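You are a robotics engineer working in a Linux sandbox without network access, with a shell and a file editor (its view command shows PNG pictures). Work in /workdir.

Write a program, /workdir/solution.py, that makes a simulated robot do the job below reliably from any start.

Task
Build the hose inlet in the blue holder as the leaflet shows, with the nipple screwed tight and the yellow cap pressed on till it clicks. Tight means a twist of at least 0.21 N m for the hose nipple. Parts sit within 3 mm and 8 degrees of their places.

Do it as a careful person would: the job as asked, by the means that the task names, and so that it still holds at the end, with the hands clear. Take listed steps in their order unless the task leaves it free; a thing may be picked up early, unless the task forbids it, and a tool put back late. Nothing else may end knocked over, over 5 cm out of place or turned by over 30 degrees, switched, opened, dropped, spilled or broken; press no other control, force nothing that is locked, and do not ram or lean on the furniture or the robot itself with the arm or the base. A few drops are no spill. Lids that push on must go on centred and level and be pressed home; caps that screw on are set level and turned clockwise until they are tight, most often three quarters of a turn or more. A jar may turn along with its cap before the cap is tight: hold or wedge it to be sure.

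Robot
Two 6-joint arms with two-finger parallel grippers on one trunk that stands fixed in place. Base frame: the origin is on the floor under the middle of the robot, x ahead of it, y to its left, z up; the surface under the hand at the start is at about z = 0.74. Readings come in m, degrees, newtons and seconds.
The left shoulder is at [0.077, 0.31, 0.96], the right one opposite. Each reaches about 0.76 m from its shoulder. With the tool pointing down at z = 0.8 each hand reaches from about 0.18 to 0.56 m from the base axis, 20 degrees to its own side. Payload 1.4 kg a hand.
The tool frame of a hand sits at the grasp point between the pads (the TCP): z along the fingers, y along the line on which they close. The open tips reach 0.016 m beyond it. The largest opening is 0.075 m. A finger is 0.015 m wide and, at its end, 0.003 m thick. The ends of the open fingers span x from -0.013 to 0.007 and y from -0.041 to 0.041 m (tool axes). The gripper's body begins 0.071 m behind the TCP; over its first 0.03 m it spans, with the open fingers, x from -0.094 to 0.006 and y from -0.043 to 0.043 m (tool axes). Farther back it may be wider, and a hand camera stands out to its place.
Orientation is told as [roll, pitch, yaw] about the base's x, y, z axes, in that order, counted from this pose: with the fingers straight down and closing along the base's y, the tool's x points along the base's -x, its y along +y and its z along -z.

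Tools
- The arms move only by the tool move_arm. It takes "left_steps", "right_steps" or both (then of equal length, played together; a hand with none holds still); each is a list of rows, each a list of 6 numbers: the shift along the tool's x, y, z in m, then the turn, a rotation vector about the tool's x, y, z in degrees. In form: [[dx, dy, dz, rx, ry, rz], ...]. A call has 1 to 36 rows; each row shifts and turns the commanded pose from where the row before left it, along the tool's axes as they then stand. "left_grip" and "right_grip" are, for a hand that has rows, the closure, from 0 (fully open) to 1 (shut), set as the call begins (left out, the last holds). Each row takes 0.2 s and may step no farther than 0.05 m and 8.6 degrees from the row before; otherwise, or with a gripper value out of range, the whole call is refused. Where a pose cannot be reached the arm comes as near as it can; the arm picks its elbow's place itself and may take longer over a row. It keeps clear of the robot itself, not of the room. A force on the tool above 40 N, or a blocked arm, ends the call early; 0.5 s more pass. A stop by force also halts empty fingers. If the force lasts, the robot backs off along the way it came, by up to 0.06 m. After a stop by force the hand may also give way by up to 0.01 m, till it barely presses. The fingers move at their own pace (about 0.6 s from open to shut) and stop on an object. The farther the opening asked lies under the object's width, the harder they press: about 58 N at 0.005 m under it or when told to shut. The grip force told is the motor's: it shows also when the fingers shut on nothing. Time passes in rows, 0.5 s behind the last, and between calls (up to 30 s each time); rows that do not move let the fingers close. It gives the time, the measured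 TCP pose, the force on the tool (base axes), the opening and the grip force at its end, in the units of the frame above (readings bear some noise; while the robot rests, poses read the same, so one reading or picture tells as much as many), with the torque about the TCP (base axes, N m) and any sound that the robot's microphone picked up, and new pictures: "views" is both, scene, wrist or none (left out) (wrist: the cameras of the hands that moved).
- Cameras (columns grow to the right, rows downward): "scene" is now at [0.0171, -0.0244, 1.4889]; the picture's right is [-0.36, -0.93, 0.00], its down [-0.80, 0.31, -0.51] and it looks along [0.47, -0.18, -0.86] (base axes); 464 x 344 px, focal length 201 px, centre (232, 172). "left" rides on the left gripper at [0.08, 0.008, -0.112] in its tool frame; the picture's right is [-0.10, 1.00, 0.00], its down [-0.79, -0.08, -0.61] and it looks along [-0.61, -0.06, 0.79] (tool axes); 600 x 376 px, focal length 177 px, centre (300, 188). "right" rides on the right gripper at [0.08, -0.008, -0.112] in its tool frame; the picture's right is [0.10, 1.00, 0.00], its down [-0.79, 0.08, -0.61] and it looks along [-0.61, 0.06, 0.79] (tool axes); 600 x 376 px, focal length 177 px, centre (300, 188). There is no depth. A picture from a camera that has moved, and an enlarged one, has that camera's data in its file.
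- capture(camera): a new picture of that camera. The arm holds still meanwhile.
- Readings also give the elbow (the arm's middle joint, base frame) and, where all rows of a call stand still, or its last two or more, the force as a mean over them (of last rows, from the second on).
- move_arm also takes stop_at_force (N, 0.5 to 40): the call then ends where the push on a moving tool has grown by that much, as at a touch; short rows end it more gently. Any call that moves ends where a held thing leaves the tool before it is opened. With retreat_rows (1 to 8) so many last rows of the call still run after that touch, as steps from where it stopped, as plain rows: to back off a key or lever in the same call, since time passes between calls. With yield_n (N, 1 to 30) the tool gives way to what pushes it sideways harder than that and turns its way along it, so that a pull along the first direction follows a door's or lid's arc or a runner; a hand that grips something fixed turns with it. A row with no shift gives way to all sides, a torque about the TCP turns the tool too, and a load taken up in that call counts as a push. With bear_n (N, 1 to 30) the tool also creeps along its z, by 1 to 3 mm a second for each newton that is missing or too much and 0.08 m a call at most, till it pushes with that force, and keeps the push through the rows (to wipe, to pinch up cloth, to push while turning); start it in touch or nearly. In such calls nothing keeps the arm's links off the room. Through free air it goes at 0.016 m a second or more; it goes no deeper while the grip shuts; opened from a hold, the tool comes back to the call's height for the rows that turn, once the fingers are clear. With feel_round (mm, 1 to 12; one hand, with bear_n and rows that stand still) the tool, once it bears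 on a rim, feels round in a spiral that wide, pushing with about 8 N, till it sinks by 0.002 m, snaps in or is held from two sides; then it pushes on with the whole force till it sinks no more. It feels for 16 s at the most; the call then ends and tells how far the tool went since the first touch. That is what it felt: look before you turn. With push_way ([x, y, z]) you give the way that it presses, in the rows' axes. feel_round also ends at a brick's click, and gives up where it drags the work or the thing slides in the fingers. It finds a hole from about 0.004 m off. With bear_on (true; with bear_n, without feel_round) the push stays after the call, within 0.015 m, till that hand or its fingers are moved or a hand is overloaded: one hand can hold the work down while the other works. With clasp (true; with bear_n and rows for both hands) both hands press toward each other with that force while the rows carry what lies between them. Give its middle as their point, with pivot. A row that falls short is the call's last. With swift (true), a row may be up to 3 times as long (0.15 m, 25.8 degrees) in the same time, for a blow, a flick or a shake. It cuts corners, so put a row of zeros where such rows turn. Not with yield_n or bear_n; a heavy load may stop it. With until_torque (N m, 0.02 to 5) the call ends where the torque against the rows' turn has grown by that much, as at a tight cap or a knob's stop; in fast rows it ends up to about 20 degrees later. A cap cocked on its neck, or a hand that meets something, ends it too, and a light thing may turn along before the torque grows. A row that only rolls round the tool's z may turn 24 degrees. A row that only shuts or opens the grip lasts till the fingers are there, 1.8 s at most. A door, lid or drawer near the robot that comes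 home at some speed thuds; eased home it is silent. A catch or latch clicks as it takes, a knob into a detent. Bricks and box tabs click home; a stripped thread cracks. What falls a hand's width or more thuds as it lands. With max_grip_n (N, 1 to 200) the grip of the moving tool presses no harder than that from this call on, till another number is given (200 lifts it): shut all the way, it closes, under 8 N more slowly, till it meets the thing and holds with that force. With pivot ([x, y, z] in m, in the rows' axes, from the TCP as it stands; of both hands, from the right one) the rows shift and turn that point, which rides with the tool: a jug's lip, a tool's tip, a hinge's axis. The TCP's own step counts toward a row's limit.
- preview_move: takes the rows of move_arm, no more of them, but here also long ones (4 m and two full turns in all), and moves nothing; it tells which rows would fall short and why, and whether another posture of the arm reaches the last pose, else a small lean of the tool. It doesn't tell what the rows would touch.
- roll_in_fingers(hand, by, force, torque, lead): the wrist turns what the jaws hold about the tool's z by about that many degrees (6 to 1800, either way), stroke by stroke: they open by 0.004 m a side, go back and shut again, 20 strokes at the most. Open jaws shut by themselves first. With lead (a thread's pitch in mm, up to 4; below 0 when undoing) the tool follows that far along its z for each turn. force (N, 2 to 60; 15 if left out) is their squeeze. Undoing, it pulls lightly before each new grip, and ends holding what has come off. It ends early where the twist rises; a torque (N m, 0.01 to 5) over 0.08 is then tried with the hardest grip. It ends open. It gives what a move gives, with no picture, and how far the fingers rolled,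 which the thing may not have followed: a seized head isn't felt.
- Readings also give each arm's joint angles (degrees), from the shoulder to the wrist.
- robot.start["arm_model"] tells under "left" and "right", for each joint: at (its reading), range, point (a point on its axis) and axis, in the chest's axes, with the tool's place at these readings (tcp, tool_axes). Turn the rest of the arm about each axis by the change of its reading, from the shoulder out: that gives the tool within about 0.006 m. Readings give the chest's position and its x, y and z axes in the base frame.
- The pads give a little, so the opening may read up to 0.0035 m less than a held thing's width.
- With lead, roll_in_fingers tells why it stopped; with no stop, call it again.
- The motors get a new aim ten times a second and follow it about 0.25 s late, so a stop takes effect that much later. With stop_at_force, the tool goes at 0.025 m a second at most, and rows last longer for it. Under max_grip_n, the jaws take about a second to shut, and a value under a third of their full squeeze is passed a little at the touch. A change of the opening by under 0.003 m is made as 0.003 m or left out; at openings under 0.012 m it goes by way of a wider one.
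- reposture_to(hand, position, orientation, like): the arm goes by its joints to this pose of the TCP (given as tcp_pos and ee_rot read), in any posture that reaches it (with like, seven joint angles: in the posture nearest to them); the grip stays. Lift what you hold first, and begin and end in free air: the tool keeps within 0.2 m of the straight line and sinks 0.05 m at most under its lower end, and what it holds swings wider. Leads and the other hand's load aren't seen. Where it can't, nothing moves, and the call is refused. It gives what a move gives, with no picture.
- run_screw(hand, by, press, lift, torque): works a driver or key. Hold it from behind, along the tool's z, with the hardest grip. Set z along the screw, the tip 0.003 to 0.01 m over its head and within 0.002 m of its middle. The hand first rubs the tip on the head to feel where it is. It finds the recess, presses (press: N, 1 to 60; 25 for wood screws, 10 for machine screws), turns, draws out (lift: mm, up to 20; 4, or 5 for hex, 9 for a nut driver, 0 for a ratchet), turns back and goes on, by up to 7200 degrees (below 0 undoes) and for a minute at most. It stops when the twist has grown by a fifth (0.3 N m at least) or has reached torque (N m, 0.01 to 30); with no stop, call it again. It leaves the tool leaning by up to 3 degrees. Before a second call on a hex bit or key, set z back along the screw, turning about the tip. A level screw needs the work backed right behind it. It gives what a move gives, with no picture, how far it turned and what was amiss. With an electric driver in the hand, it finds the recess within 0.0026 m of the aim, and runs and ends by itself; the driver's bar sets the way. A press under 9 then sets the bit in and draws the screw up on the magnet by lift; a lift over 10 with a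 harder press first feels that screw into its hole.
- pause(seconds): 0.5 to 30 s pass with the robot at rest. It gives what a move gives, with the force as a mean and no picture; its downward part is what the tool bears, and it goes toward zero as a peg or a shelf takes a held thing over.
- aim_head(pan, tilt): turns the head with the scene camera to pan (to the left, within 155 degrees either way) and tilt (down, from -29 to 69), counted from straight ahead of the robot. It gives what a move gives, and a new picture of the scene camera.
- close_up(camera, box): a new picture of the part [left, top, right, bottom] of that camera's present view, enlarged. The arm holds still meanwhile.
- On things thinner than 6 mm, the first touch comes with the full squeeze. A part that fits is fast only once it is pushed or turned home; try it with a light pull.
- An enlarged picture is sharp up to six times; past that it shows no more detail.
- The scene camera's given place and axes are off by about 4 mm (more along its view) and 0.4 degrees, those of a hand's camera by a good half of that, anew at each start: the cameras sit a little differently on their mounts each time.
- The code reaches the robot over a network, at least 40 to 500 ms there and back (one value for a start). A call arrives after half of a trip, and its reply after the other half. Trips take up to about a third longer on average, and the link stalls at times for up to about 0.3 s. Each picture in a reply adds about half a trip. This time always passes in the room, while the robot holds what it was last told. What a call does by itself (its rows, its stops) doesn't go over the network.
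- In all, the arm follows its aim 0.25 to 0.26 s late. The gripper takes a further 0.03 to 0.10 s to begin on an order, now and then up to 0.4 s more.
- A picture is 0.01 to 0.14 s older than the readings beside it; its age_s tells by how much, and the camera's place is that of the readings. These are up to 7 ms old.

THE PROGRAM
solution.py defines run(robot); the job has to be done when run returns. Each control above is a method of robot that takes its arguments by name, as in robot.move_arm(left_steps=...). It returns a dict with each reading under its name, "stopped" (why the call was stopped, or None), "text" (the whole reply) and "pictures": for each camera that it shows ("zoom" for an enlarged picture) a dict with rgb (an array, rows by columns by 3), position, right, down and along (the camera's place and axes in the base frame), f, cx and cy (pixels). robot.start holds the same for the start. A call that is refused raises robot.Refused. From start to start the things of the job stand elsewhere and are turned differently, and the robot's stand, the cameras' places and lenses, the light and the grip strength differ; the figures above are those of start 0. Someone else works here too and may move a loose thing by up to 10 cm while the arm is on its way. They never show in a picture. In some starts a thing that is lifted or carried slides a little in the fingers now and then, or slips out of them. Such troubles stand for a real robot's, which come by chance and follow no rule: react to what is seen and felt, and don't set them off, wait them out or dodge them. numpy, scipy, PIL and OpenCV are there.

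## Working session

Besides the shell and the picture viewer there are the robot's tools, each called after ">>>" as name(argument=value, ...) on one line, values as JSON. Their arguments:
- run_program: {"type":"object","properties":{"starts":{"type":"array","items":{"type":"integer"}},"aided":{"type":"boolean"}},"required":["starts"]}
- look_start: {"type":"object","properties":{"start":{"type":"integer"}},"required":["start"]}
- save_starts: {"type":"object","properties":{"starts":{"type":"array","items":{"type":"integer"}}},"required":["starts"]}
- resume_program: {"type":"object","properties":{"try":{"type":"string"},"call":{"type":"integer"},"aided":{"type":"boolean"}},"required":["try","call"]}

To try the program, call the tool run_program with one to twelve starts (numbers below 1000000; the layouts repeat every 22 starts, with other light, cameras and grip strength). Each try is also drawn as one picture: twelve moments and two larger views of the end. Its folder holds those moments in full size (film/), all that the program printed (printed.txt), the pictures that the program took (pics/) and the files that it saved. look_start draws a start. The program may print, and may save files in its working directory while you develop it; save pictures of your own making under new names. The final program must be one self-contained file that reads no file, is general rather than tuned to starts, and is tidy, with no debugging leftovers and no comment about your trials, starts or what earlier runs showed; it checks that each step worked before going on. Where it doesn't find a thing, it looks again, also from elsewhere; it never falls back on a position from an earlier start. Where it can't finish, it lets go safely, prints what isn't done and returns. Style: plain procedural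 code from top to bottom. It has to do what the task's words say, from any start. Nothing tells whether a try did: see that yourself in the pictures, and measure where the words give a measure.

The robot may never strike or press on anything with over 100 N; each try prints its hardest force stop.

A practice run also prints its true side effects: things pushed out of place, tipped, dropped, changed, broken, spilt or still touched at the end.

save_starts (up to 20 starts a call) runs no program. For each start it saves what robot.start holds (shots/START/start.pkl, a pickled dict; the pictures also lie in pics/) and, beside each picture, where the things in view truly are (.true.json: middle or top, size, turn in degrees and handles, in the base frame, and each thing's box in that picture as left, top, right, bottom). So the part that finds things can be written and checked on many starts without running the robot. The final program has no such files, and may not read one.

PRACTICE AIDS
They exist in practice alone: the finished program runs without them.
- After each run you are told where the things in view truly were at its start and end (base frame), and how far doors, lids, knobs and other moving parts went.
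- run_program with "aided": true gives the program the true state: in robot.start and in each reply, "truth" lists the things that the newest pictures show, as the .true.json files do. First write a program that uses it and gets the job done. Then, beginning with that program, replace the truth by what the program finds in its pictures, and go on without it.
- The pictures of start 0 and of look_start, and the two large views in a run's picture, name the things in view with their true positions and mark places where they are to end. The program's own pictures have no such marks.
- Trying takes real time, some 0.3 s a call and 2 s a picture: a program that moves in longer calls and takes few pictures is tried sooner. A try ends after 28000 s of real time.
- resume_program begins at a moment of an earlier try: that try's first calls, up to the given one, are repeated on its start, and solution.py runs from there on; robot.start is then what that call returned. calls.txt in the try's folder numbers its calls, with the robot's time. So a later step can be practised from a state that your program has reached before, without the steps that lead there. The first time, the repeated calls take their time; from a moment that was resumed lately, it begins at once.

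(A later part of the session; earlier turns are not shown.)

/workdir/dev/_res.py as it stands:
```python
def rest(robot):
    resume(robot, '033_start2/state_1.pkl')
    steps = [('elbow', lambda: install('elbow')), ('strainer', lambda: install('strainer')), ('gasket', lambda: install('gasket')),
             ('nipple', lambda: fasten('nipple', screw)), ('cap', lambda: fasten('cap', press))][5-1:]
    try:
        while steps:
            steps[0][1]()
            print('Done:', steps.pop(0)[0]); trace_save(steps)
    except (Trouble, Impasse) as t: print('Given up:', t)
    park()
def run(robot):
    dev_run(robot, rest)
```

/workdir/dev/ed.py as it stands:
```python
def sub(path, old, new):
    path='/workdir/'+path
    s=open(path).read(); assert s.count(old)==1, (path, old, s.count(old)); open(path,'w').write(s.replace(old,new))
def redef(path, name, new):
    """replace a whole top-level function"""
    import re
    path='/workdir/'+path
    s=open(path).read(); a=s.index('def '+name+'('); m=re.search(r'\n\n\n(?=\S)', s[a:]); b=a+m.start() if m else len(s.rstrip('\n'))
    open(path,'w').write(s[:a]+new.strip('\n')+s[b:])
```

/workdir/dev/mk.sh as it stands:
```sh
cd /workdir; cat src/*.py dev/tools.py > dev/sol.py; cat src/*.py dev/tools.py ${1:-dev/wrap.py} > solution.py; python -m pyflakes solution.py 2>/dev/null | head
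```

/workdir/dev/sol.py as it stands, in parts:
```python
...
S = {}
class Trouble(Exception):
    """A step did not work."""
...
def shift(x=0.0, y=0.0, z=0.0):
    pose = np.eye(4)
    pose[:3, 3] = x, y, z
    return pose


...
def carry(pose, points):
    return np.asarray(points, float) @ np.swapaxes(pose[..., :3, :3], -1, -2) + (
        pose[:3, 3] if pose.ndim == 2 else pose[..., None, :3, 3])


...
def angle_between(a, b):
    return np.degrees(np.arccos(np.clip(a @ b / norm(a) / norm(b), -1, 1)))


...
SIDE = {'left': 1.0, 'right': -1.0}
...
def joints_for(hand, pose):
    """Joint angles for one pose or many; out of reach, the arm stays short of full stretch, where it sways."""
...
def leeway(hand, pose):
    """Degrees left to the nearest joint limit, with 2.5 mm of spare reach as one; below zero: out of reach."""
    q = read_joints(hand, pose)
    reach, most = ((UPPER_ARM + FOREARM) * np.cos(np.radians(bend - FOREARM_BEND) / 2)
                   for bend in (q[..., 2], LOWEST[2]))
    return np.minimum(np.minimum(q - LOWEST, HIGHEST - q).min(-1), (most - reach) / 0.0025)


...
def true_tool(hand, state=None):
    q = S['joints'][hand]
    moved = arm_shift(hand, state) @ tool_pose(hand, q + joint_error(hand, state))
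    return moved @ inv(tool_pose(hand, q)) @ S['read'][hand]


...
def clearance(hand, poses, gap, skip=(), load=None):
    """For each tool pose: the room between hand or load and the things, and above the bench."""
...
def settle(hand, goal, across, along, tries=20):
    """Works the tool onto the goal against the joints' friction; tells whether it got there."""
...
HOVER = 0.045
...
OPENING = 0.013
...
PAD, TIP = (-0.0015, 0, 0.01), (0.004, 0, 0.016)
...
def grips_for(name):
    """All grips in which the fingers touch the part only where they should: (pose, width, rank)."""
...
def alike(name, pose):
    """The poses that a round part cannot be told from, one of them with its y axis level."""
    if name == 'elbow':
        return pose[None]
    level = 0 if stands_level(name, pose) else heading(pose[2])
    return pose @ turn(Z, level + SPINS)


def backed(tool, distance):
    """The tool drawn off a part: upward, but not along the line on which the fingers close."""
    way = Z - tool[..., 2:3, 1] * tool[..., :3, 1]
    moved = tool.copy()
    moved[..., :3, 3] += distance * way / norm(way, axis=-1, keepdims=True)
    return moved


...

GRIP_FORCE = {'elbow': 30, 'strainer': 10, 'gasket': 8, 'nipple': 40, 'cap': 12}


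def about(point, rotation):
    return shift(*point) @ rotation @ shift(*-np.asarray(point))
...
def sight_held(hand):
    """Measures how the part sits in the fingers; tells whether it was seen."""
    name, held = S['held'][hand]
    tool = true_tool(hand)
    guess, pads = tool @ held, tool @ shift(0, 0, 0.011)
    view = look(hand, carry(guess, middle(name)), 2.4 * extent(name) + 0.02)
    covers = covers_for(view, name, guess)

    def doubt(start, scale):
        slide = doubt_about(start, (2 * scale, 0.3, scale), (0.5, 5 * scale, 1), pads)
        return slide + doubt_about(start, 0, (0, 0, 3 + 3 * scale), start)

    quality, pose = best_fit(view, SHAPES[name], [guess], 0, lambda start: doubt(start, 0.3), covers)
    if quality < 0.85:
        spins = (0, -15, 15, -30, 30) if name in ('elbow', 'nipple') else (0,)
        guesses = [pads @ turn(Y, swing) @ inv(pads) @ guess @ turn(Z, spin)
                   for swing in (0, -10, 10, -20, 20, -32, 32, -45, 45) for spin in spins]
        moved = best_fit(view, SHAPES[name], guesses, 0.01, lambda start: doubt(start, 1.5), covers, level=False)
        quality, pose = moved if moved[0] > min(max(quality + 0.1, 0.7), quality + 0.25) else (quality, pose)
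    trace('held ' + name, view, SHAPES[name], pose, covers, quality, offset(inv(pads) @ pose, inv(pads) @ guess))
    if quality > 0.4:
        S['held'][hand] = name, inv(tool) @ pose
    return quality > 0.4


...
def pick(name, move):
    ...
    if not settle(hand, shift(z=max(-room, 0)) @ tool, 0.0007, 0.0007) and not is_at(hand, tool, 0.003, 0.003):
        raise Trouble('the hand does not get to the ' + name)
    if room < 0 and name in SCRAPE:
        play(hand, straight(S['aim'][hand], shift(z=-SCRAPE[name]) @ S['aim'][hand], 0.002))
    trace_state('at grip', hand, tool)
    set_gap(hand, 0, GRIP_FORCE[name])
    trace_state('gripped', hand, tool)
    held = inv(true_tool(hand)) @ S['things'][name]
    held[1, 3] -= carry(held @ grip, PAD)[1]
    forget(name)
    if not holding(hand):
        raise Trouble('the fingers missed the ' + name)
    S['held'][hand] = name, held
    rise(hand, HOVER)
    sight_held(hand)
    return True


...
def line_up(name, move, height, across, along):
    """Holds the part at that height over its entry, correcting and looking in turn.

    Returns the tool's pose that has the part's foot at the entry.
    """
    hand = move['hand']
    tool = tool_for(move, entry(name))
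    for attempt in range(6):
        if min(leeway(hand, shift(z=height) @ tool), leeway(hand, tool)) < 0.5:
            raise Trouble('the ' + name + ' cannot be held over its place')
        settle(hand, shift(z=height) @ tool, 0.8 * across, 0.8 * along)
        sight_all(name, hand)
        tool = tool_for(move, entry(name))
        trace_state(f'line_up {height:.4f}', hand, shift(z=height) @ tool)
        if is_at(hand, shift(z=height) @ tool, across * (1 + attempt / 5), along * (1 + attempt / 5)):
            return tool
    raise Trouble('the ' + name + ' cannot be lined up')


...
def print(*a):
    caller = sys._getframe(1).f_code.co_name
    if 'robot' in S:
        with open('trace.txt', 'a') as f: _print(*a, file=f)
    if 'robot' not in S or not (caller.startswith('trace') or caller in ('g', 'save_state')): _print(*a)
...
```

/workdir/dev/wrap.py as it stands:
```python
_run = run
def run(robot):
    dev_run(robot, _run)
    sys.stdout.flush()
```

View /tmp/m.png

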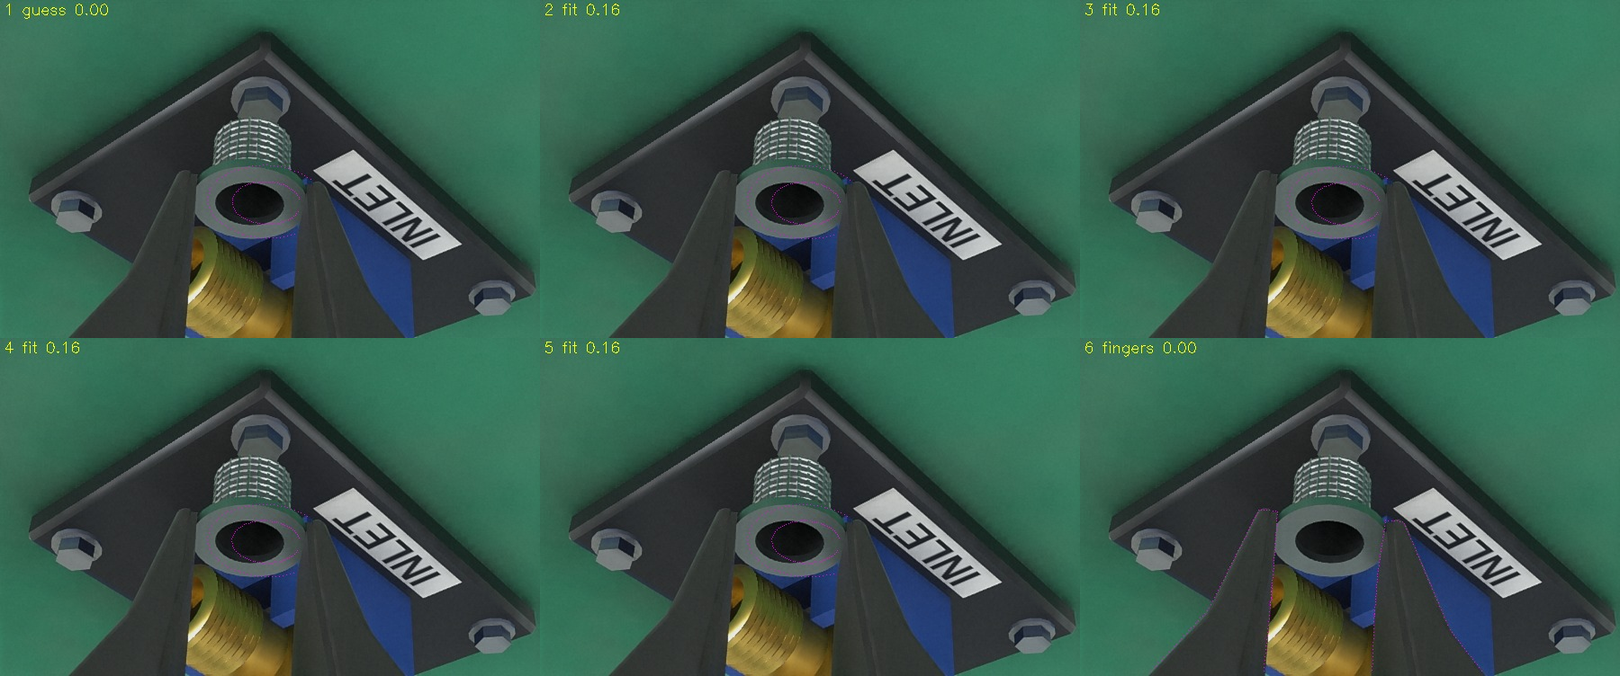

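```bash
cd /workdir && cat > /tmp/e.py <<'E'
import sys; sys.path.insert(0,'dev')
from ed import *
sub('src/75_handling.py', "    held[1, 3] -= carry(held @ grip, PAD)[1]\n", "    held[1, 3] -= carry(inv(true_tool(hand)) @ tool, PAD)[1]\n")
sub('src/75_handling.py', """        quality, pose = moved if moved[0] > min(max(quality + 0.1, 0.7), quality + 0.25) else (quality, pose)
""", """        if moved[0] > max(quality + 0.1, 0.7) or moved[0] > max(quality + 0.25, 0.52):
            quality, pose = moved
""")
sub('src/75_handling.py', """    if quality > 0.4:
        S['held'][hand] = name, inv(tool) @ pose
    return quality > 0.4
""", """    seen = quality > (0.4 if name in BRASS else 0.65)
    if seen:
        S['held'][hand] = name, inv(tool) @ pose
    return seen
""")
sub('src/75_handling.py', "spins = (0, -15, 15, -30, 30) if name in ('elbow', 'nipple') else (0,)", "spins = (0, -15, 15, -30, 30) if name in BRASS else (0,)")
sub('src/75_handling.py', "'nipple': 40, 'cap': 12}\n", "'nipple': 40, 'cap': 12}\n# These parts are not round, and mirror their surroundings so that their outlines have gaps.\nBRASS = 'elbow', 'nipple'\n")
sub('src/80_assembly.py', """        settle(hand, shift(z=height) @ tool, 0.8 * across, 0.8 * along)
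""", """        settle(hand, shift(z=height) @ tool, 0.8 * across, 0.8 * along)
        if S['aim'][hand][2, 3] < S['read'][hand][2, 3] - 0.011:
            raise Trouble('the ' + name + ' meets something over its place')
""")
E
python /tmp/e.py; sh dev/mk.sh; cat > /tmp/t.py <<'E'
import sys,pickle,glob,os; sys.path.insert(0,'dev')
from sol import *
d='runs/040_start40'
L=pickle.load(open(d+'/log.pkl','rb')); S.update(pickle.load(open(d+'/state_2.pkl','rb')))
F={f['n']:f for f in L['fits']}
print(S['things']['nipple'], F[139]['pose'], S['things']['leaflet'])
now=F[139]['pose']; S['things']['nipple']=now
name='nipple'; grips=grips_for(name); st=alike(name,now)
tools=st[:,None]@np.array([g[0] for g in grips])
for hand in SIDE:
    T=tools.reshape(-1,4,4); gi=np.tile(np.arange(len(grips)),len(st))
    ok=(abs(T[:,2,1])<0.65)&(T[:,2,2]<-0.3); T=T[ok]; gi=gi[ok]
    lw=leeway(hand,T); lh=np.minimum(leeway(hand,shift(z=HOVER)@T),leeway(hand,backed(T,HOVER)))
    ok=lw>0; T,gi,lw,lh=T[ok],gi[ok],lw[ok],lh[ok]
    for t,g,a,b in zip(T,gi,lw,lh):
        r,h=clearance(hand,t[None],grips[g][1]+OPENING,[name])
        if h[0]>-0.012 and r[0]>-0.012: print(hand,'rank',grips[g][2],'tilt %.0f side %.2f lee %.1f %.1f room %.1f h %.1f'%(angle_between(t[:3,2],-Z),t[2,1],a,b,r[0]*1e3,h[0]*1e3),t[:3,3],joints_for(hand,t).round())
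E
python /tmp/t.py
```

```text
[[-0.005  1.     0.003  0.677]
 [-0.011  0.003 -1.     0.016]
 [-1.    -0.005  0.011  0.753]
 [ 0.     0.     0.     1.   ]] [[-0.001  0.999  0.035  0.674]
 [-0.016  0.035 -0.999  0.018]
 [-1.    -0.002  0.016  0.755]
 [ 0.     0.     0.     1.   ]] [[-0.036  0.999 -0.006  0.75 ]
 [-0.999 -0.036 -0.002 -0.006]
 [-0.002  0.006  1.     0.74 ]
 [ 0.     0.     0.     1.   ]]
left rank 3 tilt 42 side -0.50 lee 0.7 1.1 room 35.0 h -1.2 [0.67  0.006 0.763] [ 18.  84.  35.  23.  70. 108.]
left rank 3 tilt 53 side 0.50 lee 3.8 3.7 room 35.0 h -4.6 [0.672 0.01  0.76 ] [ 21.  78.  43.  14.  58. -66.]
right rank 0 tilt 29 side 0.00 lee 0.0 0.0 room 35.0 h 7.6 [ 0.676 -0.023  0.763] [ 21.  77.  32.  61.  63. -69.]
right rank 0 tilt 34 side 0.00 lee 0.0 0.0 room 35.0 h 7.3 [ 0.676 -0.024  0.763] [ 20.  78.  32.  59.  58. -69.]
right rank 0 tilt 39 side 0.00 lee 0.0 0.0 room 34.1 h 7.0 [ 0.676 -0.024  0.762] [ 18.  78.  32.  57.  53. -69.]
right rank 0 tilt 44 side 0.00 lee 0.0 0.0 room 30.4 h 6.8 [ 0.676 -0.025  0.761] [ 17.  79.  32.  55.  48. -69.]
right rank 0 tilt 49 side 0.00 lee 0.0 0.0 room 26.3 h 6.6 [ 0.676 -0.025  0.761] [ 16.  80.  32.  53.  43. -69.]
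right rank 0 tilt 54 side 0.00 lee 0.0 0.0 room 21.9 h -7.0 [ 0.676 -0.026  0.76 ] [ 15.  81.  32.  50.  38. -69.]
right rank 1 tilt 1 side 0.00 lee 0.0 0.0 room 35.0 h 10.7 [ 0.676 -0.025  0.765] [ 28.  77.  32.  71.  91. -64.]
right rank 1 tilt 14 side 0.00 lee 0.0 0.0 room 35.0 h 9.0 [ 0.676 -0.028  0.765] [ 24.  77.  32.  66.  77. -67.]
right rank 1 tilt 29 side 0.00 lee 0.0 0.0 room 35.0 h 7.7 [ 0.676 -0.03   0.763] [ 20.  77.  32.  61.  63. -69.]
right rank 1 tilt 34 side 0.00 lee 0.0 0.0 room 35.0 h 7.4 [ 0.676 -0.031  0.763] [ 19.  78.  32.  59.  58. -70.]
right rank 1 tilt 39 side 0.00 lee 0.0 0.0 room 33.1 h 7.1 [ 0.676 -0.031  0.762] [ 18.  78.  32.  57.  53. -70.]
right rank 1 tilt 44 side 0.00 lee 0.0 0.0 room 29.3 h 6.9 [ 0.676 -0.032  0.762] [ 17.  79.  32.  55.  48. -70.]
right rank 1 tilt 49 side 0.00 lee 0.0 0.0 room 25.1 h 6.7 [ 0.676 -0.032  0.761] [ 15.  80.  32.  53.  43. -70.]
right rank 1 tilt 54 side 0.00 lee 0.0 0.0 room 20.6 h -6.9 [ 0.676 -0.033  0.76 ] [ 14.  81.  32.  51.  38. -70.]
right rank 2 tilt 1 side 0.00 lee 0.0 0.0 room 35.0 h 13.8 [ 0.676 -0.022  0.769] [ 28.  77.  32.  71.  91. -64.]
right rank 2 tilt 14 side 0.00 lee 0.0 0.0 room 35.0 h 12.0 [ 0.676 -0.026  0.768] [ 24.  76.  32.  66.  77. -67.]
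right rank 2 tilt 29 side 0.00 lee 0.0 0.0 room 35.0 h 10.3 [ 0.676 -0.029  0.766] [ 20.  77.  32.  61.  63. -69.]
right rank 2 tilt 34 side 0.00 lee 0.0 0.0 room 35.0 h 9.8 [ 0.676 -0.03   0.765] [ 19.  77.  32.  59.  58. -70.]
right rank 2 tilt 39 side 0.00 lee 0.0 0.0 room 34.3 h 9.3 [ 0.676 -0.03   0.764] [ 18.  78.  32.  58.  53. -70.]
right rank 2 tilt 44 side 0.00 lee 0.0 0.0 room 30.4 h 8.9 [ 0.676 -0.031  0.764] [ 17.  79.  32.  56.  48. -70.]
right rank 2 tilt 49 side 0.00 lee 0.0 0.0 room 26.0 h 8.6 [ 0.676 -0.032  0.763] [ 15.  80.  32.  53.  43. -70.]
right rank 2 tilt 54 side 0.00 lee 0.0 0.0 room 21.4 h -5.3 [ 0.676 -0.032  0.762] [ 14.  81.  32.  51.  38. -69.]
right rank 3 tilt 31 side 0.00 lee 0.0 0.0 room 21.0 h 9.6 [0.675 0.006 0.764] [ 35.  81.  32.  85. 115. -53.]
right rank 3 tilt 16 side 0.00 lee 0.0 0.0 room 35.0 h 9.8 [0.675 0.004 0.765] [ 33.  79.  32.  77. 104. -58.]
right rank 3 tilt 1 side 0.00 lee 0.0 0.0 room 35.0 h 10.3 [0.675 0.001 0.765] [ 30.  77.  32.  71.  91. -62.]
right rank 3 tilt 14 side 0.00 lee 0.0 0.0 room 35.0 h 8.6 [ 0.675 -0.002  0.764] [ 26.  77.  32.  65.  77. -65.]
right rank 3 tilt 29 side 0.00 lee 0.0 0.0 room 35.0 h 7.3 [ 0.675 -0.004  0.763] [ 22.  77.  32.  60.  63. -67.]
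right rank 3 tilt 34 side 0.00 lee 0.0 0.0 room 35.0 h 7.0 [ 0.675 -0.005  0.762] [ 21.  78.  32.  58.  58. -67.]
right rank 3 tilt 39 side 0.00 lee 0.0 0.0 room 35.0 h 6.7 [ 0.675 -0.005  0.762] [ 20.  78.  32.  56.  53. -67.]
right rank 3 tilt 44 side 0.00 lee 0.0 0.0 room 33.4 h 6.5 [ 0.675 -0.006  0.761] [ 19.  79.  32.  53.  48. -67.]
right rank 3 tilt 49 side 0.00 lee 0.0 0.0 room 29.5 h 6.3 [ 0.675 -0.006  0.76 ] [ 18.  80.  32.  51.  43. -67.]
right rank 3 tilt 54 side 0.00 lee 0.0 0.0 room 25.5 h -7.3 [ 0.675 -0.007  0.76 ] [ 17.  81.  32.  48.  38. -66.]
right rank 0 tilt 32 side -0.26 lee 0.0 0.0 room 35.0 h 3.8 [ 0.674 -0.023  0.763] [ 22.  78.  32.  46.  68. -69.]
right rank 0 tilt 37 side -0.26 lee 0.0 0.0 room 35.0 h 3.5 [ 0.674 -0.024  0.762] [ 21.  78.  32.  44.  62. -70.]
right rank 0 tilt 41 side -0.26 lee 0.0 0.0 room 35.0 h 3.2 [ 0.674 -0.024  0.762] [ 19.  79.  32.  42.  57. -70.]
right rank 0 tilt 46 side -0.26 lee 0.0 0.0 room 35.0 h 3.0 [ 0.674 -0.025  0.761] [ 18.  80.  32.  40.  52. -70.]
right rank 0 tilt 51 side -0.26 lee 0.0 0.0 room 35.0 h 2.9 [ 0.674 -0.025  0.761] [ 17.  81.  32.  38.  47. -70.]
right rank 0 tilt 55 side -0.26 lee 0.0 0.0 room 27.3 h -7.2 [ 0.675 -0.026  0.76 ] [ 16.  82.  32.  35.  41. -70.]
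right rank 1 tilt 15 side -0.26 lee 0.0 0.0 room 35.0 h 6.9 [ 0.673 -0.025  0.765] [ 29.  78.  32.  57.  98. -64.]
right rank 1 tilt 20 side -0.26 lee 0.0 0.0 room 35.0 h 5.2 [ 0.673 -0.028  0.764] [ 26.  77.  32.  52.  83. -67.]
right rank 1 tilt 32 side -0.26 lee 0.0 0.0 room 35.0 h 3.9 [ 0.674 -0.03   0.763] [ 22.  78.  32.  46.  67. -70.]
right rank 1 tilt 37 side -0.26 lee 0.0 0.0 room 35.0 h 3.6 [ 0.674 -0.031  0.763] [ 20.  78.  32.  44.  62. -70.]
right rank 1 tilt 41 side -0.26 lee 0.0 0.0 room 35.0 h 3.3 [ 0.674 -0.031  0.762] [ 19.  79.  32.  43.  57. -71.]
right rank 1 tilt 46 side -0.26 lee 0.0 0.0 room 35.0 h 3.1 [ 0.674 -0.032  0.761] [ 18.  80.  32.  41.  52. -71.]
right rank 1 tilt 51 side -0.26 lee 0.0 0.0 room 35.0 h 3.0 [ 0.675 -0.032  0.761] [ 16.  81.  32.  38.  46. -71.]
right rank 1 tilt 55 side -0.26 lee 0.0 0.0 room 26.9 h -7.1 [ 0.675 -0.033  0.76 ] [ 15.  82.  32.  36.  41. -71.]
right rank 2 tilt 15 side -0.26 lee 0.0 0.0 room 35.0 h 10.0 [ 0.672 -0.022  0.768] [ 30.  77.  32.  58.  98. -63.]
right rank 2 tilt 20 side -0.26 lee 0.0 0.0 room 35.0 h 8.1 [ 0.673 -0.026  0.767] [ 26.  77.  32.  52.  83. -67.]
right rank 2 tilt 32 side -0.26 lee 0.0 0.0 room 35.0 h 6.4 [ 0.673 -0.029  0.766] [ 22.  78.  32.  46.  67. -70.]
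right rank 2 tilt 37 side -0.26 lee 0.0 0.0 room 35.0 h 6.0 [ 0.673 -0.03   0.765] [ 20.  78.  32.  45.  62. -70.]
right rank 2 tilt 41 side -0.26 lee 0.0 0.0 room 35.0 h 5.5 [ 0.674 -0.031  0.764] [ 19.  79.  32.  43.  57. -71.]
right rank 2 tilt 46 side -0.26 lee 0.0 0.0 room 35.0 h 5.1 [ 0.674 -0.031  0.763] [ 18.  80.  32.  41.  52. -71.]
right rank 2 tilt 51 side -0.26 lee 0.0 0.0 room 35.0 h 4.8 [ 0.674 -0.032  0.762] [ 16.  81.  32.  39.  46. -71.]
right rank 2 tilt 55 side -0.26 lee 0.0 0.0 room 28.0 h -5.5 [ 0.674 -0.032  0.761] [ 15.  82.  32.  36.  41. -71.]
right rank 3 tilt 34 side -0.26 lee 0.0 0.0 room 35.0 h 3.9 [0.672 0.006 0.764] [ 37.  82.  32.  74. 123. -49.]
right rank 3 tilt 22 side -0.26 lee 0.0 0.0 room 35.0 h 4.0 [0.672 0.003 0.765] [ 34.  79.  32.  65. 111. -57.]
right rank 3 tilt 15 side -0.26 lee 0.0 0.0 room 35.0 h 4.3 [0.672 0.001 0.765] [ 31.  78.  32.  58.  98. -62.]
right rank 3 tilt 20 side -0.26 lee 0.0 0.0 room 35.0 h 2.6 [ 0.673 -0.002  0.764] [ 28.  77.  32.  51.  84. -65.]
right rank 3 tilt 32 side -0.26 lee 0.0 0.0 room 30.5 h 1.3 [ 0.673 -0.004  0.763] [ 24.  78.  32.  45.  68. -68.]
right rank 3 tilt 37 side -0.26 lee 0.0 0.0 room 31.7 h 0.9 [ 0.673 -0.005  0.762] [ 22.  79.  32.  43.  63. -68.]
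right rank 3 tilt 41 side -0.26 lee 0.0 0.0 room 32.1 h 0.7 [ 0.673 -0.005  0.762] [ 21.  79.  32.  41.  58. -68.]
right rank 3 tilt 46 side -0.26 lee 0.0 0.0 room 30.2 h 0.5 [ 0.674 -0.006  0.761] [ 20.  80.  32.  39.  53. -68.]
right rank 3 tilt 51 side -0.26 lee 0.0 0.0 room 29.7 h 0.3 [ 0.674 -0.006  0.76 ] [ 19.  81.  32.  36.  47. -68.]
right rank 3 tilt 55 side -0.26 lee 0.0 0.0 room 24.7 h -7.5 [ 0.674 -0.007  0.759] [ 17.  82.  32.  34.  42. -68.]
right rank 0 tilt 41 side -0.50 lee 0.0 0.0 room 24.4 h 0.8 [ 0.672 -0.023  0.762] [ 24.  80.  32.  30.  73. -71.]
right rank 0 tilt 44 side -0.50 lee 0.7 0.0 room 25.4 h 0.5 [ 0.672 -0.024  0.762] [ 22.  81.  33.  28.  67. -72.]
right rank 0 tilt 48 side -0.50 lee 2.0 1.3 room 23.5 h 0.3 [ 0.672 -0.024  0.761] [ 21.  80.  36.  24.  62. -72.]
right rank 0 tilt 51 side -0.50 lee 2.7 2.3 room 21.1 h 0.1 [ 0.673 -0.025  0.761] [ 19.  80.  38.  21.  56. -73.]
right rank 0 tilt 55 side -0.50 lee 2.9 2.8 room 22.7 h -0.0 [ 0.673 -0.025  0.76 ] [ 18.  80.  38.  19.  50. -73.]
right rank 0 tilt 59 side -0.50 lee 2.6 2.9 room 19.7 h -7.7 [ 0.674 -0.026  0.759] [ 16.  82.  37.  17.  44. -73.]
right rank 1 tilt 30 side -0.50 lee 0.0 0.0 room 33.3 h 3.6 [ 0.671 -0.025  0.764] [ 31.  80.  32.  42. 105. -65.]
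right rank 1 tilt 33 side -0.50 lee 0.0 0.0 room 21.2 h 2.1 [ 0.671 -0.028  0.764] [ 27.  80.  32.  36.  89. -69.]
right rank 1 tilt 41 side -0.50 lee 0.0 0.0 room 24.6 h 0.9 [ 0.672 -0.03   0.762] [ 23.  80.  32.  30.  72. -72.]
right rank 1 tilt 44 side -0.50 lee 1.6 0.7 room 25.5 h 0.6 [ 0.672 -0.031  0.762] [ 21.  79.  35.  27.  67. -72.]
right rank 1 tilt 48 side -0.50 lee 2.8 2.1 room 23.6 h 0.4 [ 0.673 -0.031  0.761] [ 20.  79.  38.  23.  61. -73.]
right rank 1 tilt 51 side -0.50 lee 3.4 3.0 room 21.2 h 0.2 [ 0.673 -0.032  0.761] [ 18.  79.  40.  21.  55. -73.]
right rank 1 tilt 55 side -0.50 lee 3.5 3.4 room 22.9 h 0.1 [ 0.673 -0.032  0.76 ] [ 17.  80.  40.  19.  50. -73.]
right rank 1 tilt 59 side -0.50 lee 3.2 3.4 room 19.9 h -7.6 [ 0.674 -0.033  0.759] [ 16.  81.  39.  17.  44. -73.]
right rank 2 tilt 30 side -0.50 lee 0.0 0.0 room 33.4 h 6.4 [ 0.669 -0.023  0.767] [ 31.  79.  32.  42. 105. -64.]
right rank 2 tilt 33 side -0.50 lee 0.0 0.0 room 23.8 h 4.7 [ 0.67  -0.026  0.766] [ 28.  79.  32.  36.  89. -69.]
right rank 2 tilt 41 side -0.50 lee 0.2 0.0 room 23.2 h 3.2 [ 0.671 -0.029  0.765] [ 23.  80.  32.  30.  73. -71.]
right rank 2 tilt 44 side -0.50 lee 1.9 1.0 room 25.4 h 2.7 [ 0.671 -0.03   0.764] [ 22.  79.  36.  26.  67. -72.]
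right rank 2 tilt 48 side -0.50 lee 3.1 2.4 room 25.6 h 2.3 [ 0.671 -0.031  0.763] [ 20.  78.  39.  23.  61. -73.]
right rank 2 tilt 51 side -0.50 lee 3.8 3.3 room 23.0 h 2.0 [ 0.672 -0.031  0.763] [ 19.  78.  41.  20.  55. -73.]
right rank 2 tilt 55 side -0.50 lee 3.9 3.7 room 22.0 h 1.7 [ 0.672 -0.032  0.762] [ 17.  79.  41.  18.  50. -73.]
right rank 2 tilt 59 side -0.50 lee 3.5 3.7 room 20.6 h -6.2 [ 0.673 -0.033  0.761] [ 16.  81.  39.  17.  44. -73.]
right rank 3 tilt 42 side -0.50 lee 0.0 0.0 room 35.0 h -1.2 [0.67  0.006 0.763] [ 38.  83.  32.  62. 132. -47.]
right rank 3 tilt 34 side -0.50 lee 0.0 0.0 room 35.0 h -1.0 [0.67  0.003 0.764] [ 36.  81.  32.  51. 120. -56.]
right rank 3 tilt 30 side -0.50 lee 0.0 0.0 room 33.2 h -1.1 [0.67  0.001 0.764] [ 33.  80.  32.  42. 106. -63.]
right rank 3 tilt 33 side -0.50 lee 0.0 0.0 room 28.9 h -2.6 [ 0.67  -0.002  0.763] [ 30.  80.  32.  36.  90. -67.]
right rank 3 tilt 41 side -0.50 lee 0.0 0.0 room 21.6 h -3.8 [ 0.671 -0.004  0.762] [ 25.  81.  32.  29.  74. -70.]
right rank 3 tilt 44 side -0.50 lee 0.0 0.0 room 18.3 h -4.1 [ 0.671 -0.005  0.761] [ 24.  81.  32.  27.  68. -70.]
right rank 3 tilt 48 side -0.50 lee 0.0 0.0 room 20.6 h -4.3 [ 0.672 -0.005  0.761] [ 22.  82.  32.  25.  63. -71.]
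right rank 3 tilt 51 side -0.50 lee 0.6 0.2 room 19.4 h -4.5 [ 0.672 -0.006  0.76 ] [ 21.  83.  32.  23.  57. -71.]
right rank 3 tilt 55 side -0.50 lee 1.0 1.0 room 15.0 h -4.6 [ 0.672 -0.006  0.76 ] [ 20.  83.  33.  20.  51. -71.]
right rank 3 tilt 59 side -0.50 lee 0.9 1.3 room 14.5 h -8.0 [ 0.673 -0.007  0.759] [ 18.  85.  33.  18.  46. -71.]
right rank 0 tilt 44 side -0.00 lee 0.0 0.0 room -8.4 h -4.3 [ 0.676 -0.023  0.764] [ 12.  84.  32.  54.  47. 104.]
right rank 0 tilt 39 side -0.00 lee 0.0 0.0 room -2.0 h 6.3 [ 0.676 -0.022  0.764] [ 13.  83.  32.  56.  52. 104.]
right rank 0 tilt 34 side -0.00 lee 0.0 0.0 room 4.2 h 9.7 [ 0.676 -0.021  0.764] [ 14.  82.  32.  58.  57. 104.]
right rank 0 tilt 29 side -0.00 lee 0.0 0.0 room 9.9 h 9.9 [ 0.676 -0.02   0.765] [ 15.  81.  32.  60.  62. 104.]
right rank 0 tilt 14 side -0.00 lee 0.0 0.0 room 24.5 h 10.1 [ 0.675 -0.018  0.765] [ 18.  78.  32.  66.  76. 106.]
right rank 0 tilt 1 side -0.00 lee 0.0 0.0 room 33.8 h 10.5 [ 0.675 -0.015  0.765] [ 22.  77.  32.  71.  91. 110.]
right rank 0 tilt 16 side -0.00 lee 0.0 0.0 room 35.0 h 8.7 [ 0.675 -0.013  0.765] [ 25.  77.  32.  78. 105. 114.]
right rank 1 tilt 44 side -0.00 lee 0.0 0.0 room -9.4 h -4.1 [ 0.676 -0.03   0.764] [ 11.  84.  32.  55.  47. 103.]
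right rank 1 tilt 39 side -0.00 lee 0.0 0.0 room -2.9 h 6.4 [ 0.676 -0.029  0.764] [ 12.  83.  32.  57.  52. 103.]
right rank 1 tilt 34 side -0.00 lee 0.0 0.0 room 3.3 h 9.8 [ 0.676 -0.028  0.765] [ 13.  82.  32.  59.  57. 103.]
right rank 1 tilt 29 side -0.00 lee 0.0 0.0 room 9.1 h 10.0 [ 0.676 -0.027  0.765] [ 14.  81.  32.  61.  62. 104.]
right rank 1 tilt 14 side -0.00 lee 0.0 0.0 room 23.8 h 10.2 [ 0.676 -0.025  0.765] [ 17.  78.  32.  66.  76. 106.]
right rank 1 tilt 1 side -0.00 lee 0.0 0.0 room 33.2 h 10.6 [ 0.676 -0.022  0.765] [ 21.  77.  32.  71.  91. 109.]
right rank 1 tilt 16 side -0.00 lee 0.0 0.0 room 35.0 h 8.9 [ 0.676 -0.02   0.765] [ 25.  77.  32.  78. 105. 114.]
right rank 2 tilt 44 side -0.00 lee 0.0 0.0 room -10.5 h -5.4 [ 0.676 -0.032  0.762] [ 11.  84.  32.  55.  47. 102.]
right rank 2 tilt 39 side -0.00 lee 0.0 0.0 room -3.8 h 5.6 [ 0.676 -0.032  0.763] [ 12.  83.  32.  57.  52. 103.]
right rank 2 tilt 34 side -0.00 lee 0.0 0.0 room 2.7 h 9.5 [ 0.676 -0.031  0.764] [ 13.  82.  32.  59.  57. 103.]
right rank 2 tilt 29 side -0.00 lee 0.0 0.0 room 8.8 h 10.3 [ 0.676 -0.03   0.765] [ 14.  81.  32.  61.  62. 103.]
right rank 2 tilt 14 side -0.00 lee 0.0 0.0 room 24.4 h 12.0 [ 0.676 -0.027  0.767] [ 17.  78.  32.  66.  76. 105.]
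right rank 2 tilt 1 side -0.00 lee 0.0 0.0 room 35.0 h 13.7 [ 0.676 -0.019  0.769] [ 21.  77.  32.  72.  91. 109.]
right rank 2 tilt 16 side -0.00 lee 0.0 0.0 room 35.0 h 11.8 [ 0.675 -0.015  0.768] [ 25.  77.  32.  78. 105. 114.]
right rank 3 tilt 44 side -0.00 lee 0.0 0.0 room -5.5 h -4.6 [ 0.675 -0.004  0.763] [ 14.  84.  32.  53.  47. 106.]
right rank 3 tilt 39 side -0.00 lee 0.0 0.0 room 0.7 h 6.0 [ 0.675 -0.003  0.764] [ 14.  83.  32.  55.  52. 106.]
right rank 3 tilt 34 side -0.00 lee 0.0 0.0 room 6.6 h 9.4 [ 0.675 -0.002  0.764] [ 15.  82.  32.  57.  57. 106.]
right rank 3 tilt 29 side -0.00 lee 0.0 0.0 room 12.3 h 9.6 [ 0.675 -0.001  0.764] [ 16.  81.  32.  59.  62. 106.]
right rank 3 tilt 14 side -0.00 lee 0.0 0.0 room 26.5 h 9.8 [0.675 0.001 0.765] [ 19.  78.  32.  65.  77. 108.]
right rank 3 tilt 1 side -0.00 lee 0.0 0.0 room 35.0 h 10.2 [0.675 0.004 0.765] [ 23.  77.  32.  71.  91. 111.]
right rank 3 tilt 16 side -0.00 lee 0.0 0.0 room 35.0 h 8.4 [0.675 0.006 0.764] [ 27.  77.  32.  78. 104. 116.]
right rank 0 tilt 46 side 0.26 lee 0.0 0.0 room 14.4 h -11.6 [ 0.674 -0.023  0.763] [ 12.  85.  32.  39.  49. 103.]
right rank 0 tilt 41 side 0.26 lee 0.0 0.0 room 21.7 h -1.4 [ 0.673 -0.022  0.764] [ 13.  84.  32.  41.  54. 103.]
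right rank 0 tilt 37 side 0.26 lee 0.0 0.0 room 29.1 h 6.1 [ 0.673 -0.021  0.764] [ 14.  83.  32.  43.  60. 103.]
right rank 0 tilt 32 side 0.26 lee 0.0 0.0 room 32.0 h 6.4 [ 0.673 -0.02   0.764] [ 15.  82.  32.  45.  65. 104.]
right rank 0 tilt 20 side 0.26 lee 0.0 0.0 room 35.0 h 6.6 [ 0.673 -0.018  0.765] [ 19.  79.  32.  51.  81. 106.]
right rank 0 tilt 15 side 0.26 lee 0.0 0.0 room 35.0 h 6.6 [ 0.673 -0.015  0.765] [ 23.  77.  32.  57.  96. 110.]
right rank 0 tilt 22 side 0.26 lee 0.0 -0.2 room 35.0 h 4.9 [ 0.673 -0.013  0.764] [ 27.  77.  32.  64. 111. 116.]
right rank 1 tilt 46 side 0.26 lee 0.0 0.0 room 14.0 h -11.5 [ 0.674 -0.03   0.763] [ 12.  85.  32.  39.  49. 102.]
right rank 1 tilt 41 side 0.26 lee 0.0 0.0 room 21.4 h -1.3 [ 0.674 -0.029  0.764] [ 12.  84.  32.  41.  54. 102.]
right rank 1 tilt 37 side 0.26 lee 0.0 0.0 room 28.8 h 6.3 [ 0.674 -0.028  0.764] [ 13.  83.  32.  43.  60. 103.]
right rank 1 tilt 32 side 0.26 lee 0.0 0.0 room 32.2 h 6.5 [ 0.673 -0.027  0.765] [ 15.  82.  32.  45.  65. 103.]
right rank 1 tilt 20 side 0.26 lee 0.0 0.0 room 34.8 h 6.7 [ 0.673 -0.025  0.765] [ 18.  79.  32.  51.  81. 106.]
right rank 1 tilt 15 side 0.26 lee 0.0 0.0 room 35.0 h 6.7 [ 0.673 -0.022  0.765] [ 22.  77.  32.  57.  96. 110.]
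right rank 1 tilt 22 side 0.26 lee 0.0 0.0 room 35.0 h 5.0 [ 0.673 -0.02   0.764] [ 26.  77.  32.  64. 111. 115.]
right rank 2 tilt 41 side 0.26 lee 0.0 0.0 room 20.6 h -2.1 [ 0.674 -0.032  0.763] [ 12.  84.  32.  42.  54. 102.]
right rank 2 tilt 37 side 0.26 lee 0.0 0.0 room 28.4 h 6.0 [ 0.674 -0.031  0.764] [ 13.  83.  32.  43.  59. 102.]
right rank 2 tilt 32 side 0.26 lee 0.0 0.0 room 32.3 h 6.8 [ 0.673 -0.03   0.765] [ 14.  82.  32.  45.  65. 103.]
right rank 2 tilt 20 side 0.26 lee 0.0 0.0 room 35.0 h 8.4 [ 0.673 -0.028  0.767] [ 18.  79.  32.  51.  80. 105.]
right rank 2 tilt 15 side 0.26 lee 0.0 0.0 room 35.0 h 9.7 [ 0.672 -0.019  0.768] [ 23.  77.  32.  57.  96. 110.]
right rank 2 tilt 22 side 0.26 lee 0.0 0.0 room 35.0 h 7.9 [ 0.672 -0.015  0.767] [ 27.  77.  32.  64. 111. 115.]
right rank 3 tilt 41 side 0.26 lee 0.0 0.0 room 16.6 h -4.0 [ 0.673 -0.003  0.763] [ 15.  84.  32.  40.  55. 105.]
right rank 3 tilt 37 side 0.26 lee 0.0 0.0 room 24.0 h 3.6 [ 0.673 -0.002  0.764] [ 16.  83.  32.  42.  60. 105.]
right rank 3 tilt 32 side 0.26 lee 0.0 0.0 room 23.1 h 3.9 [ 0.672 -0.001  0.764] [ 17.  82.  32.  44.  66. 106.]
right rank 3 tilt 20 side 0.26 lee 0.0 0.0 room 31.3 h 4.0 [0.672 0.001 0.765] [ 21.  79.  32.  50.  81. 108.]
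right rank 3 tilt 15 side 0.26 lee 0.0 0.0 room 35.0 h 4.1 [0.672 0.004 0.765] [ 25.  77.  32.  57.  97. 112.]
right rank 0 tilt 48 side 0.50 lee 0.0 0.0 room 23.5 h -9.2 [ 0.671 -0.022  0.763] [ 14.  87.  32.  25.  57. 101.]
right rank 0 tilt 44 side 0.50 lee 0.0 0.0 room 20.1 h -0.1 [ 0.671 -0.021  0.763] [ 15.  85.  32.  27.  63. 102.]
right rank 0 tilt 41 side 0.50 lee 0.0 0.0 room 24.3 h 3.5 [ 0.671 -0.02   0.764] [ 16.  84.  32.  28.  68. 102.]
right rank 0 tilt 33 side 0.50 lee 0.0 0.0 room 21.1 h 3.6 [ 0.67  -0.018  0.764] [ 20.  81.  32.  34.  85. 105.]
right rank 0 tilt 30 side 0.50 lee 0.0 0.0 room 23.0 h 3.3 [ 0.67  -0.015  0.764] [ 24.  80.  32.  41. 102. 109.]
right rank 0 tilt 34 side 0.50 lee 0.0 -0.8 room 25.3 h 1.8 [ 0.671 -0.013  0.763] [ 29.  79.  32.  49. 117. 116.]
right rank 1 tilt 48 side 0.50 lee 0.0 0.0 room 23.7 h -9.1 [ 0.672 -0.029  0.763] [ 13.  87.  32.  25.  57. 101.]
right rank 1 tilt 44 side 0.50 lee 0.0 0.0 room 20.3 h 0.0 [ 0.671 -0.028  0.763] [ 14.  85.  32.  27.  62. 101.]
right rank 1 tilt 41 side 0.50 lee 0.0 0.0 room 24.4 h 3.6 [ 0.671 -0.027  0.764] [ 15.  84.  32.  29.  68. 102.]
right rank 1 tilt 33 side 0.50 lee 0.0 0.0 room 21.3 h 3.7 [ 0.671 -0.025  0.764] [ 19.  81.  32.  34.  85. 105.]
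right rank 1 tilt 30 side 0.50 lee 0.0 0.0 room 23.1 h 3.4 [ 0.671 -0.022  0.764] [ 24.  80.  32.  41. 101. 109.]
right rank 1 tilt 34 side 0.50 lee 0.0 -0.1 room 23.6 h 1.9 [ 0.671 -0.02   0.763] [ 28.  79.  32.  48. 117. 115.]
right rank 2 tilt 48 side 0.50 lee 0.0 0.0 room 23.1 h -9.7 [ 0.672 -0.032  0.762] [ 13.  87.  32.  25.  57. 101.]
right rank 2 tilt 44 side 0.50 lee 0.0 0.0 room 20.5 h -0.2 [ 0.672 -0.031  0.763] [ 14.  85.  32.  27.  62. 101.]
right rank 2 tilt 41 side 0.50 lee 0.0 0.1 room 24.7 h 3.8 [ 0.671 -0.03   0.764] [ 15.  84.  32.  29.  68. 102.]
right rank 2 tilt 33 side 0.50 lee 0.5 0.0 room 21.4 h 5.3 [ 0.67  -0.028  0.766] [ 19.  81.  32.  34.  85. 104.]
right rank 2 tilt 30 side 0.50 lee 0.0 0.0 room 25.9 h 6.1 [ 0.669 -0.019  0.767] [ 24.  79.  32.  41. 102. 109.]
right rank 2 tilt 34 side 0.50 lee 0.0 -0.6 room 23.0 h 4.5 [ 0.669 -0.016  0.766] [ 29.  79.  32.  49. 117. 115.]
right rank 3 tilt 44 side 0.50 lee 0.0 0.0 room 14.4 h -4.7 [ 0.67  -0.002  0.763] [ 17.  85.  32.  26.  64. 104.]
right rank 3 tilt 41 side 0.50 lee 0.0 0.0 room 16.2 h -1.2 [ 0.67  -0.001  0.763] [ 18.  84.  32.  28.  69. 104.]
right rank 3 tilt 33 side 0.50 lee 0.0 0.0 room 17.5 h -1.0 [0.67  0.001 0.764] [ 22.  81.  32.  34.  86. 107.]
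right rank 3 tilt 30 side 0.50 lee 0.0 0.0 room 18.8 h -1.3 [0.67  0.004 0.764] [ 26.  80.  32.  41. 103. 111.]
right rank 1 tilt 15 side 0.26 lee 0.0 0.0 room -9.7 h 6.9 [ 0.678 -0.025  0.765] [ 26.  78.  32.  84.  85. -66.]
right rank 1 tilt 20 side 0.26 lee 0.0 0.0 room -10.6 h 5.2 [ 0.678 -0.028  0.764] [ 23.  78.  32.  79.  72. -69.]
right rank 2 tilt 15 side 0.26 lee 0.0 0.0 room -8.7 h 10.0 [ 0.679 -0.022  0.768] [ 26.  78.  32.  84.  85. -66.]
right rank 2 tilt 20 side 0.26 lee 0.0 0.0 room -9.6 h 8.1 [ 0.679 -0.026  0.767] [ 23.  77.  32.  80.  72. -69.]
right rank 3 tilt 15 side 0.26 lee 0.0 0.0 room -7.2 h 4.3 [0.677 0.001 0.765] [ 28.  78.  32.  84.  84. -65.]
right rank 3 tilt 20 side 0.26 lee 0.0 0.0 room -7.9 h 2.6 [ 0.677 -0.002  0.764] [ 25.  78.  32.  79.  71. -67.]
right rank 3 tilt 32 side 0.26 lee 0.0 0.0 room -11.2 h 1.3 [ 0.677 -0.004  0.763] [ 21.  78.  32.  74.  58. -68.]
```

```bash
cd /workdir && ls && wc -l src/*.py && cat dev/mk.sh && cat dev/res.sh
```

```text
dev
mont.py
pics
runs
shots
solution.py
src
src_v1
start0
   89 src/10_geometry.py
   48 src/20_kinematics.py
  109 src/30_shapes.py
  210 src/40_vision.py
  186 src/50_calibration.py
  130 src/55_finding.py
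   57 src/58_clearance.py
  187 src/60_motion.py
  157 src/70_planning.py
  225 src/75_handling.py
  323 src/80_assembly.py
  146 src/85_fastening.py
   35 src/90_main.py
 1902 total
cd /workdir; cat src/*.py dev/tools.py > dev/sol.py; cat src/*.py dev/tools.py ${1:-dev/wrap.py} > solution.py; python -m pyflakes solution.py 2>/dev/null | head
# usage: sh dev/res.sh RUN K   -> solution.py goes on from state K (steps left) of that run
cat > dev/_res.py <<EOT
def rest(robot):
    resume(robot, '$1/state_$2.pkl')
    steps = [('elbow', lambda: install('elbow')), ('strainer', lambda: install('strainer')), ('gasket', lambda: install('gasket')),
             ('nipple', lambda: fasten('nipple', screw)), ('cap', lambda: fasten('cap', press))][5-$2:]
    try:
        while steps:
            steps[0][1]()
            print('Done:', steps.pop(0)[0]); trace_save(steps)
    except (Trouble, Impasse) as t: print('Given up:', t)
    park()
def run(robot):
    dev_run(robot, rest)
EOT
sh dev/mk.sh dev/_res.py
```

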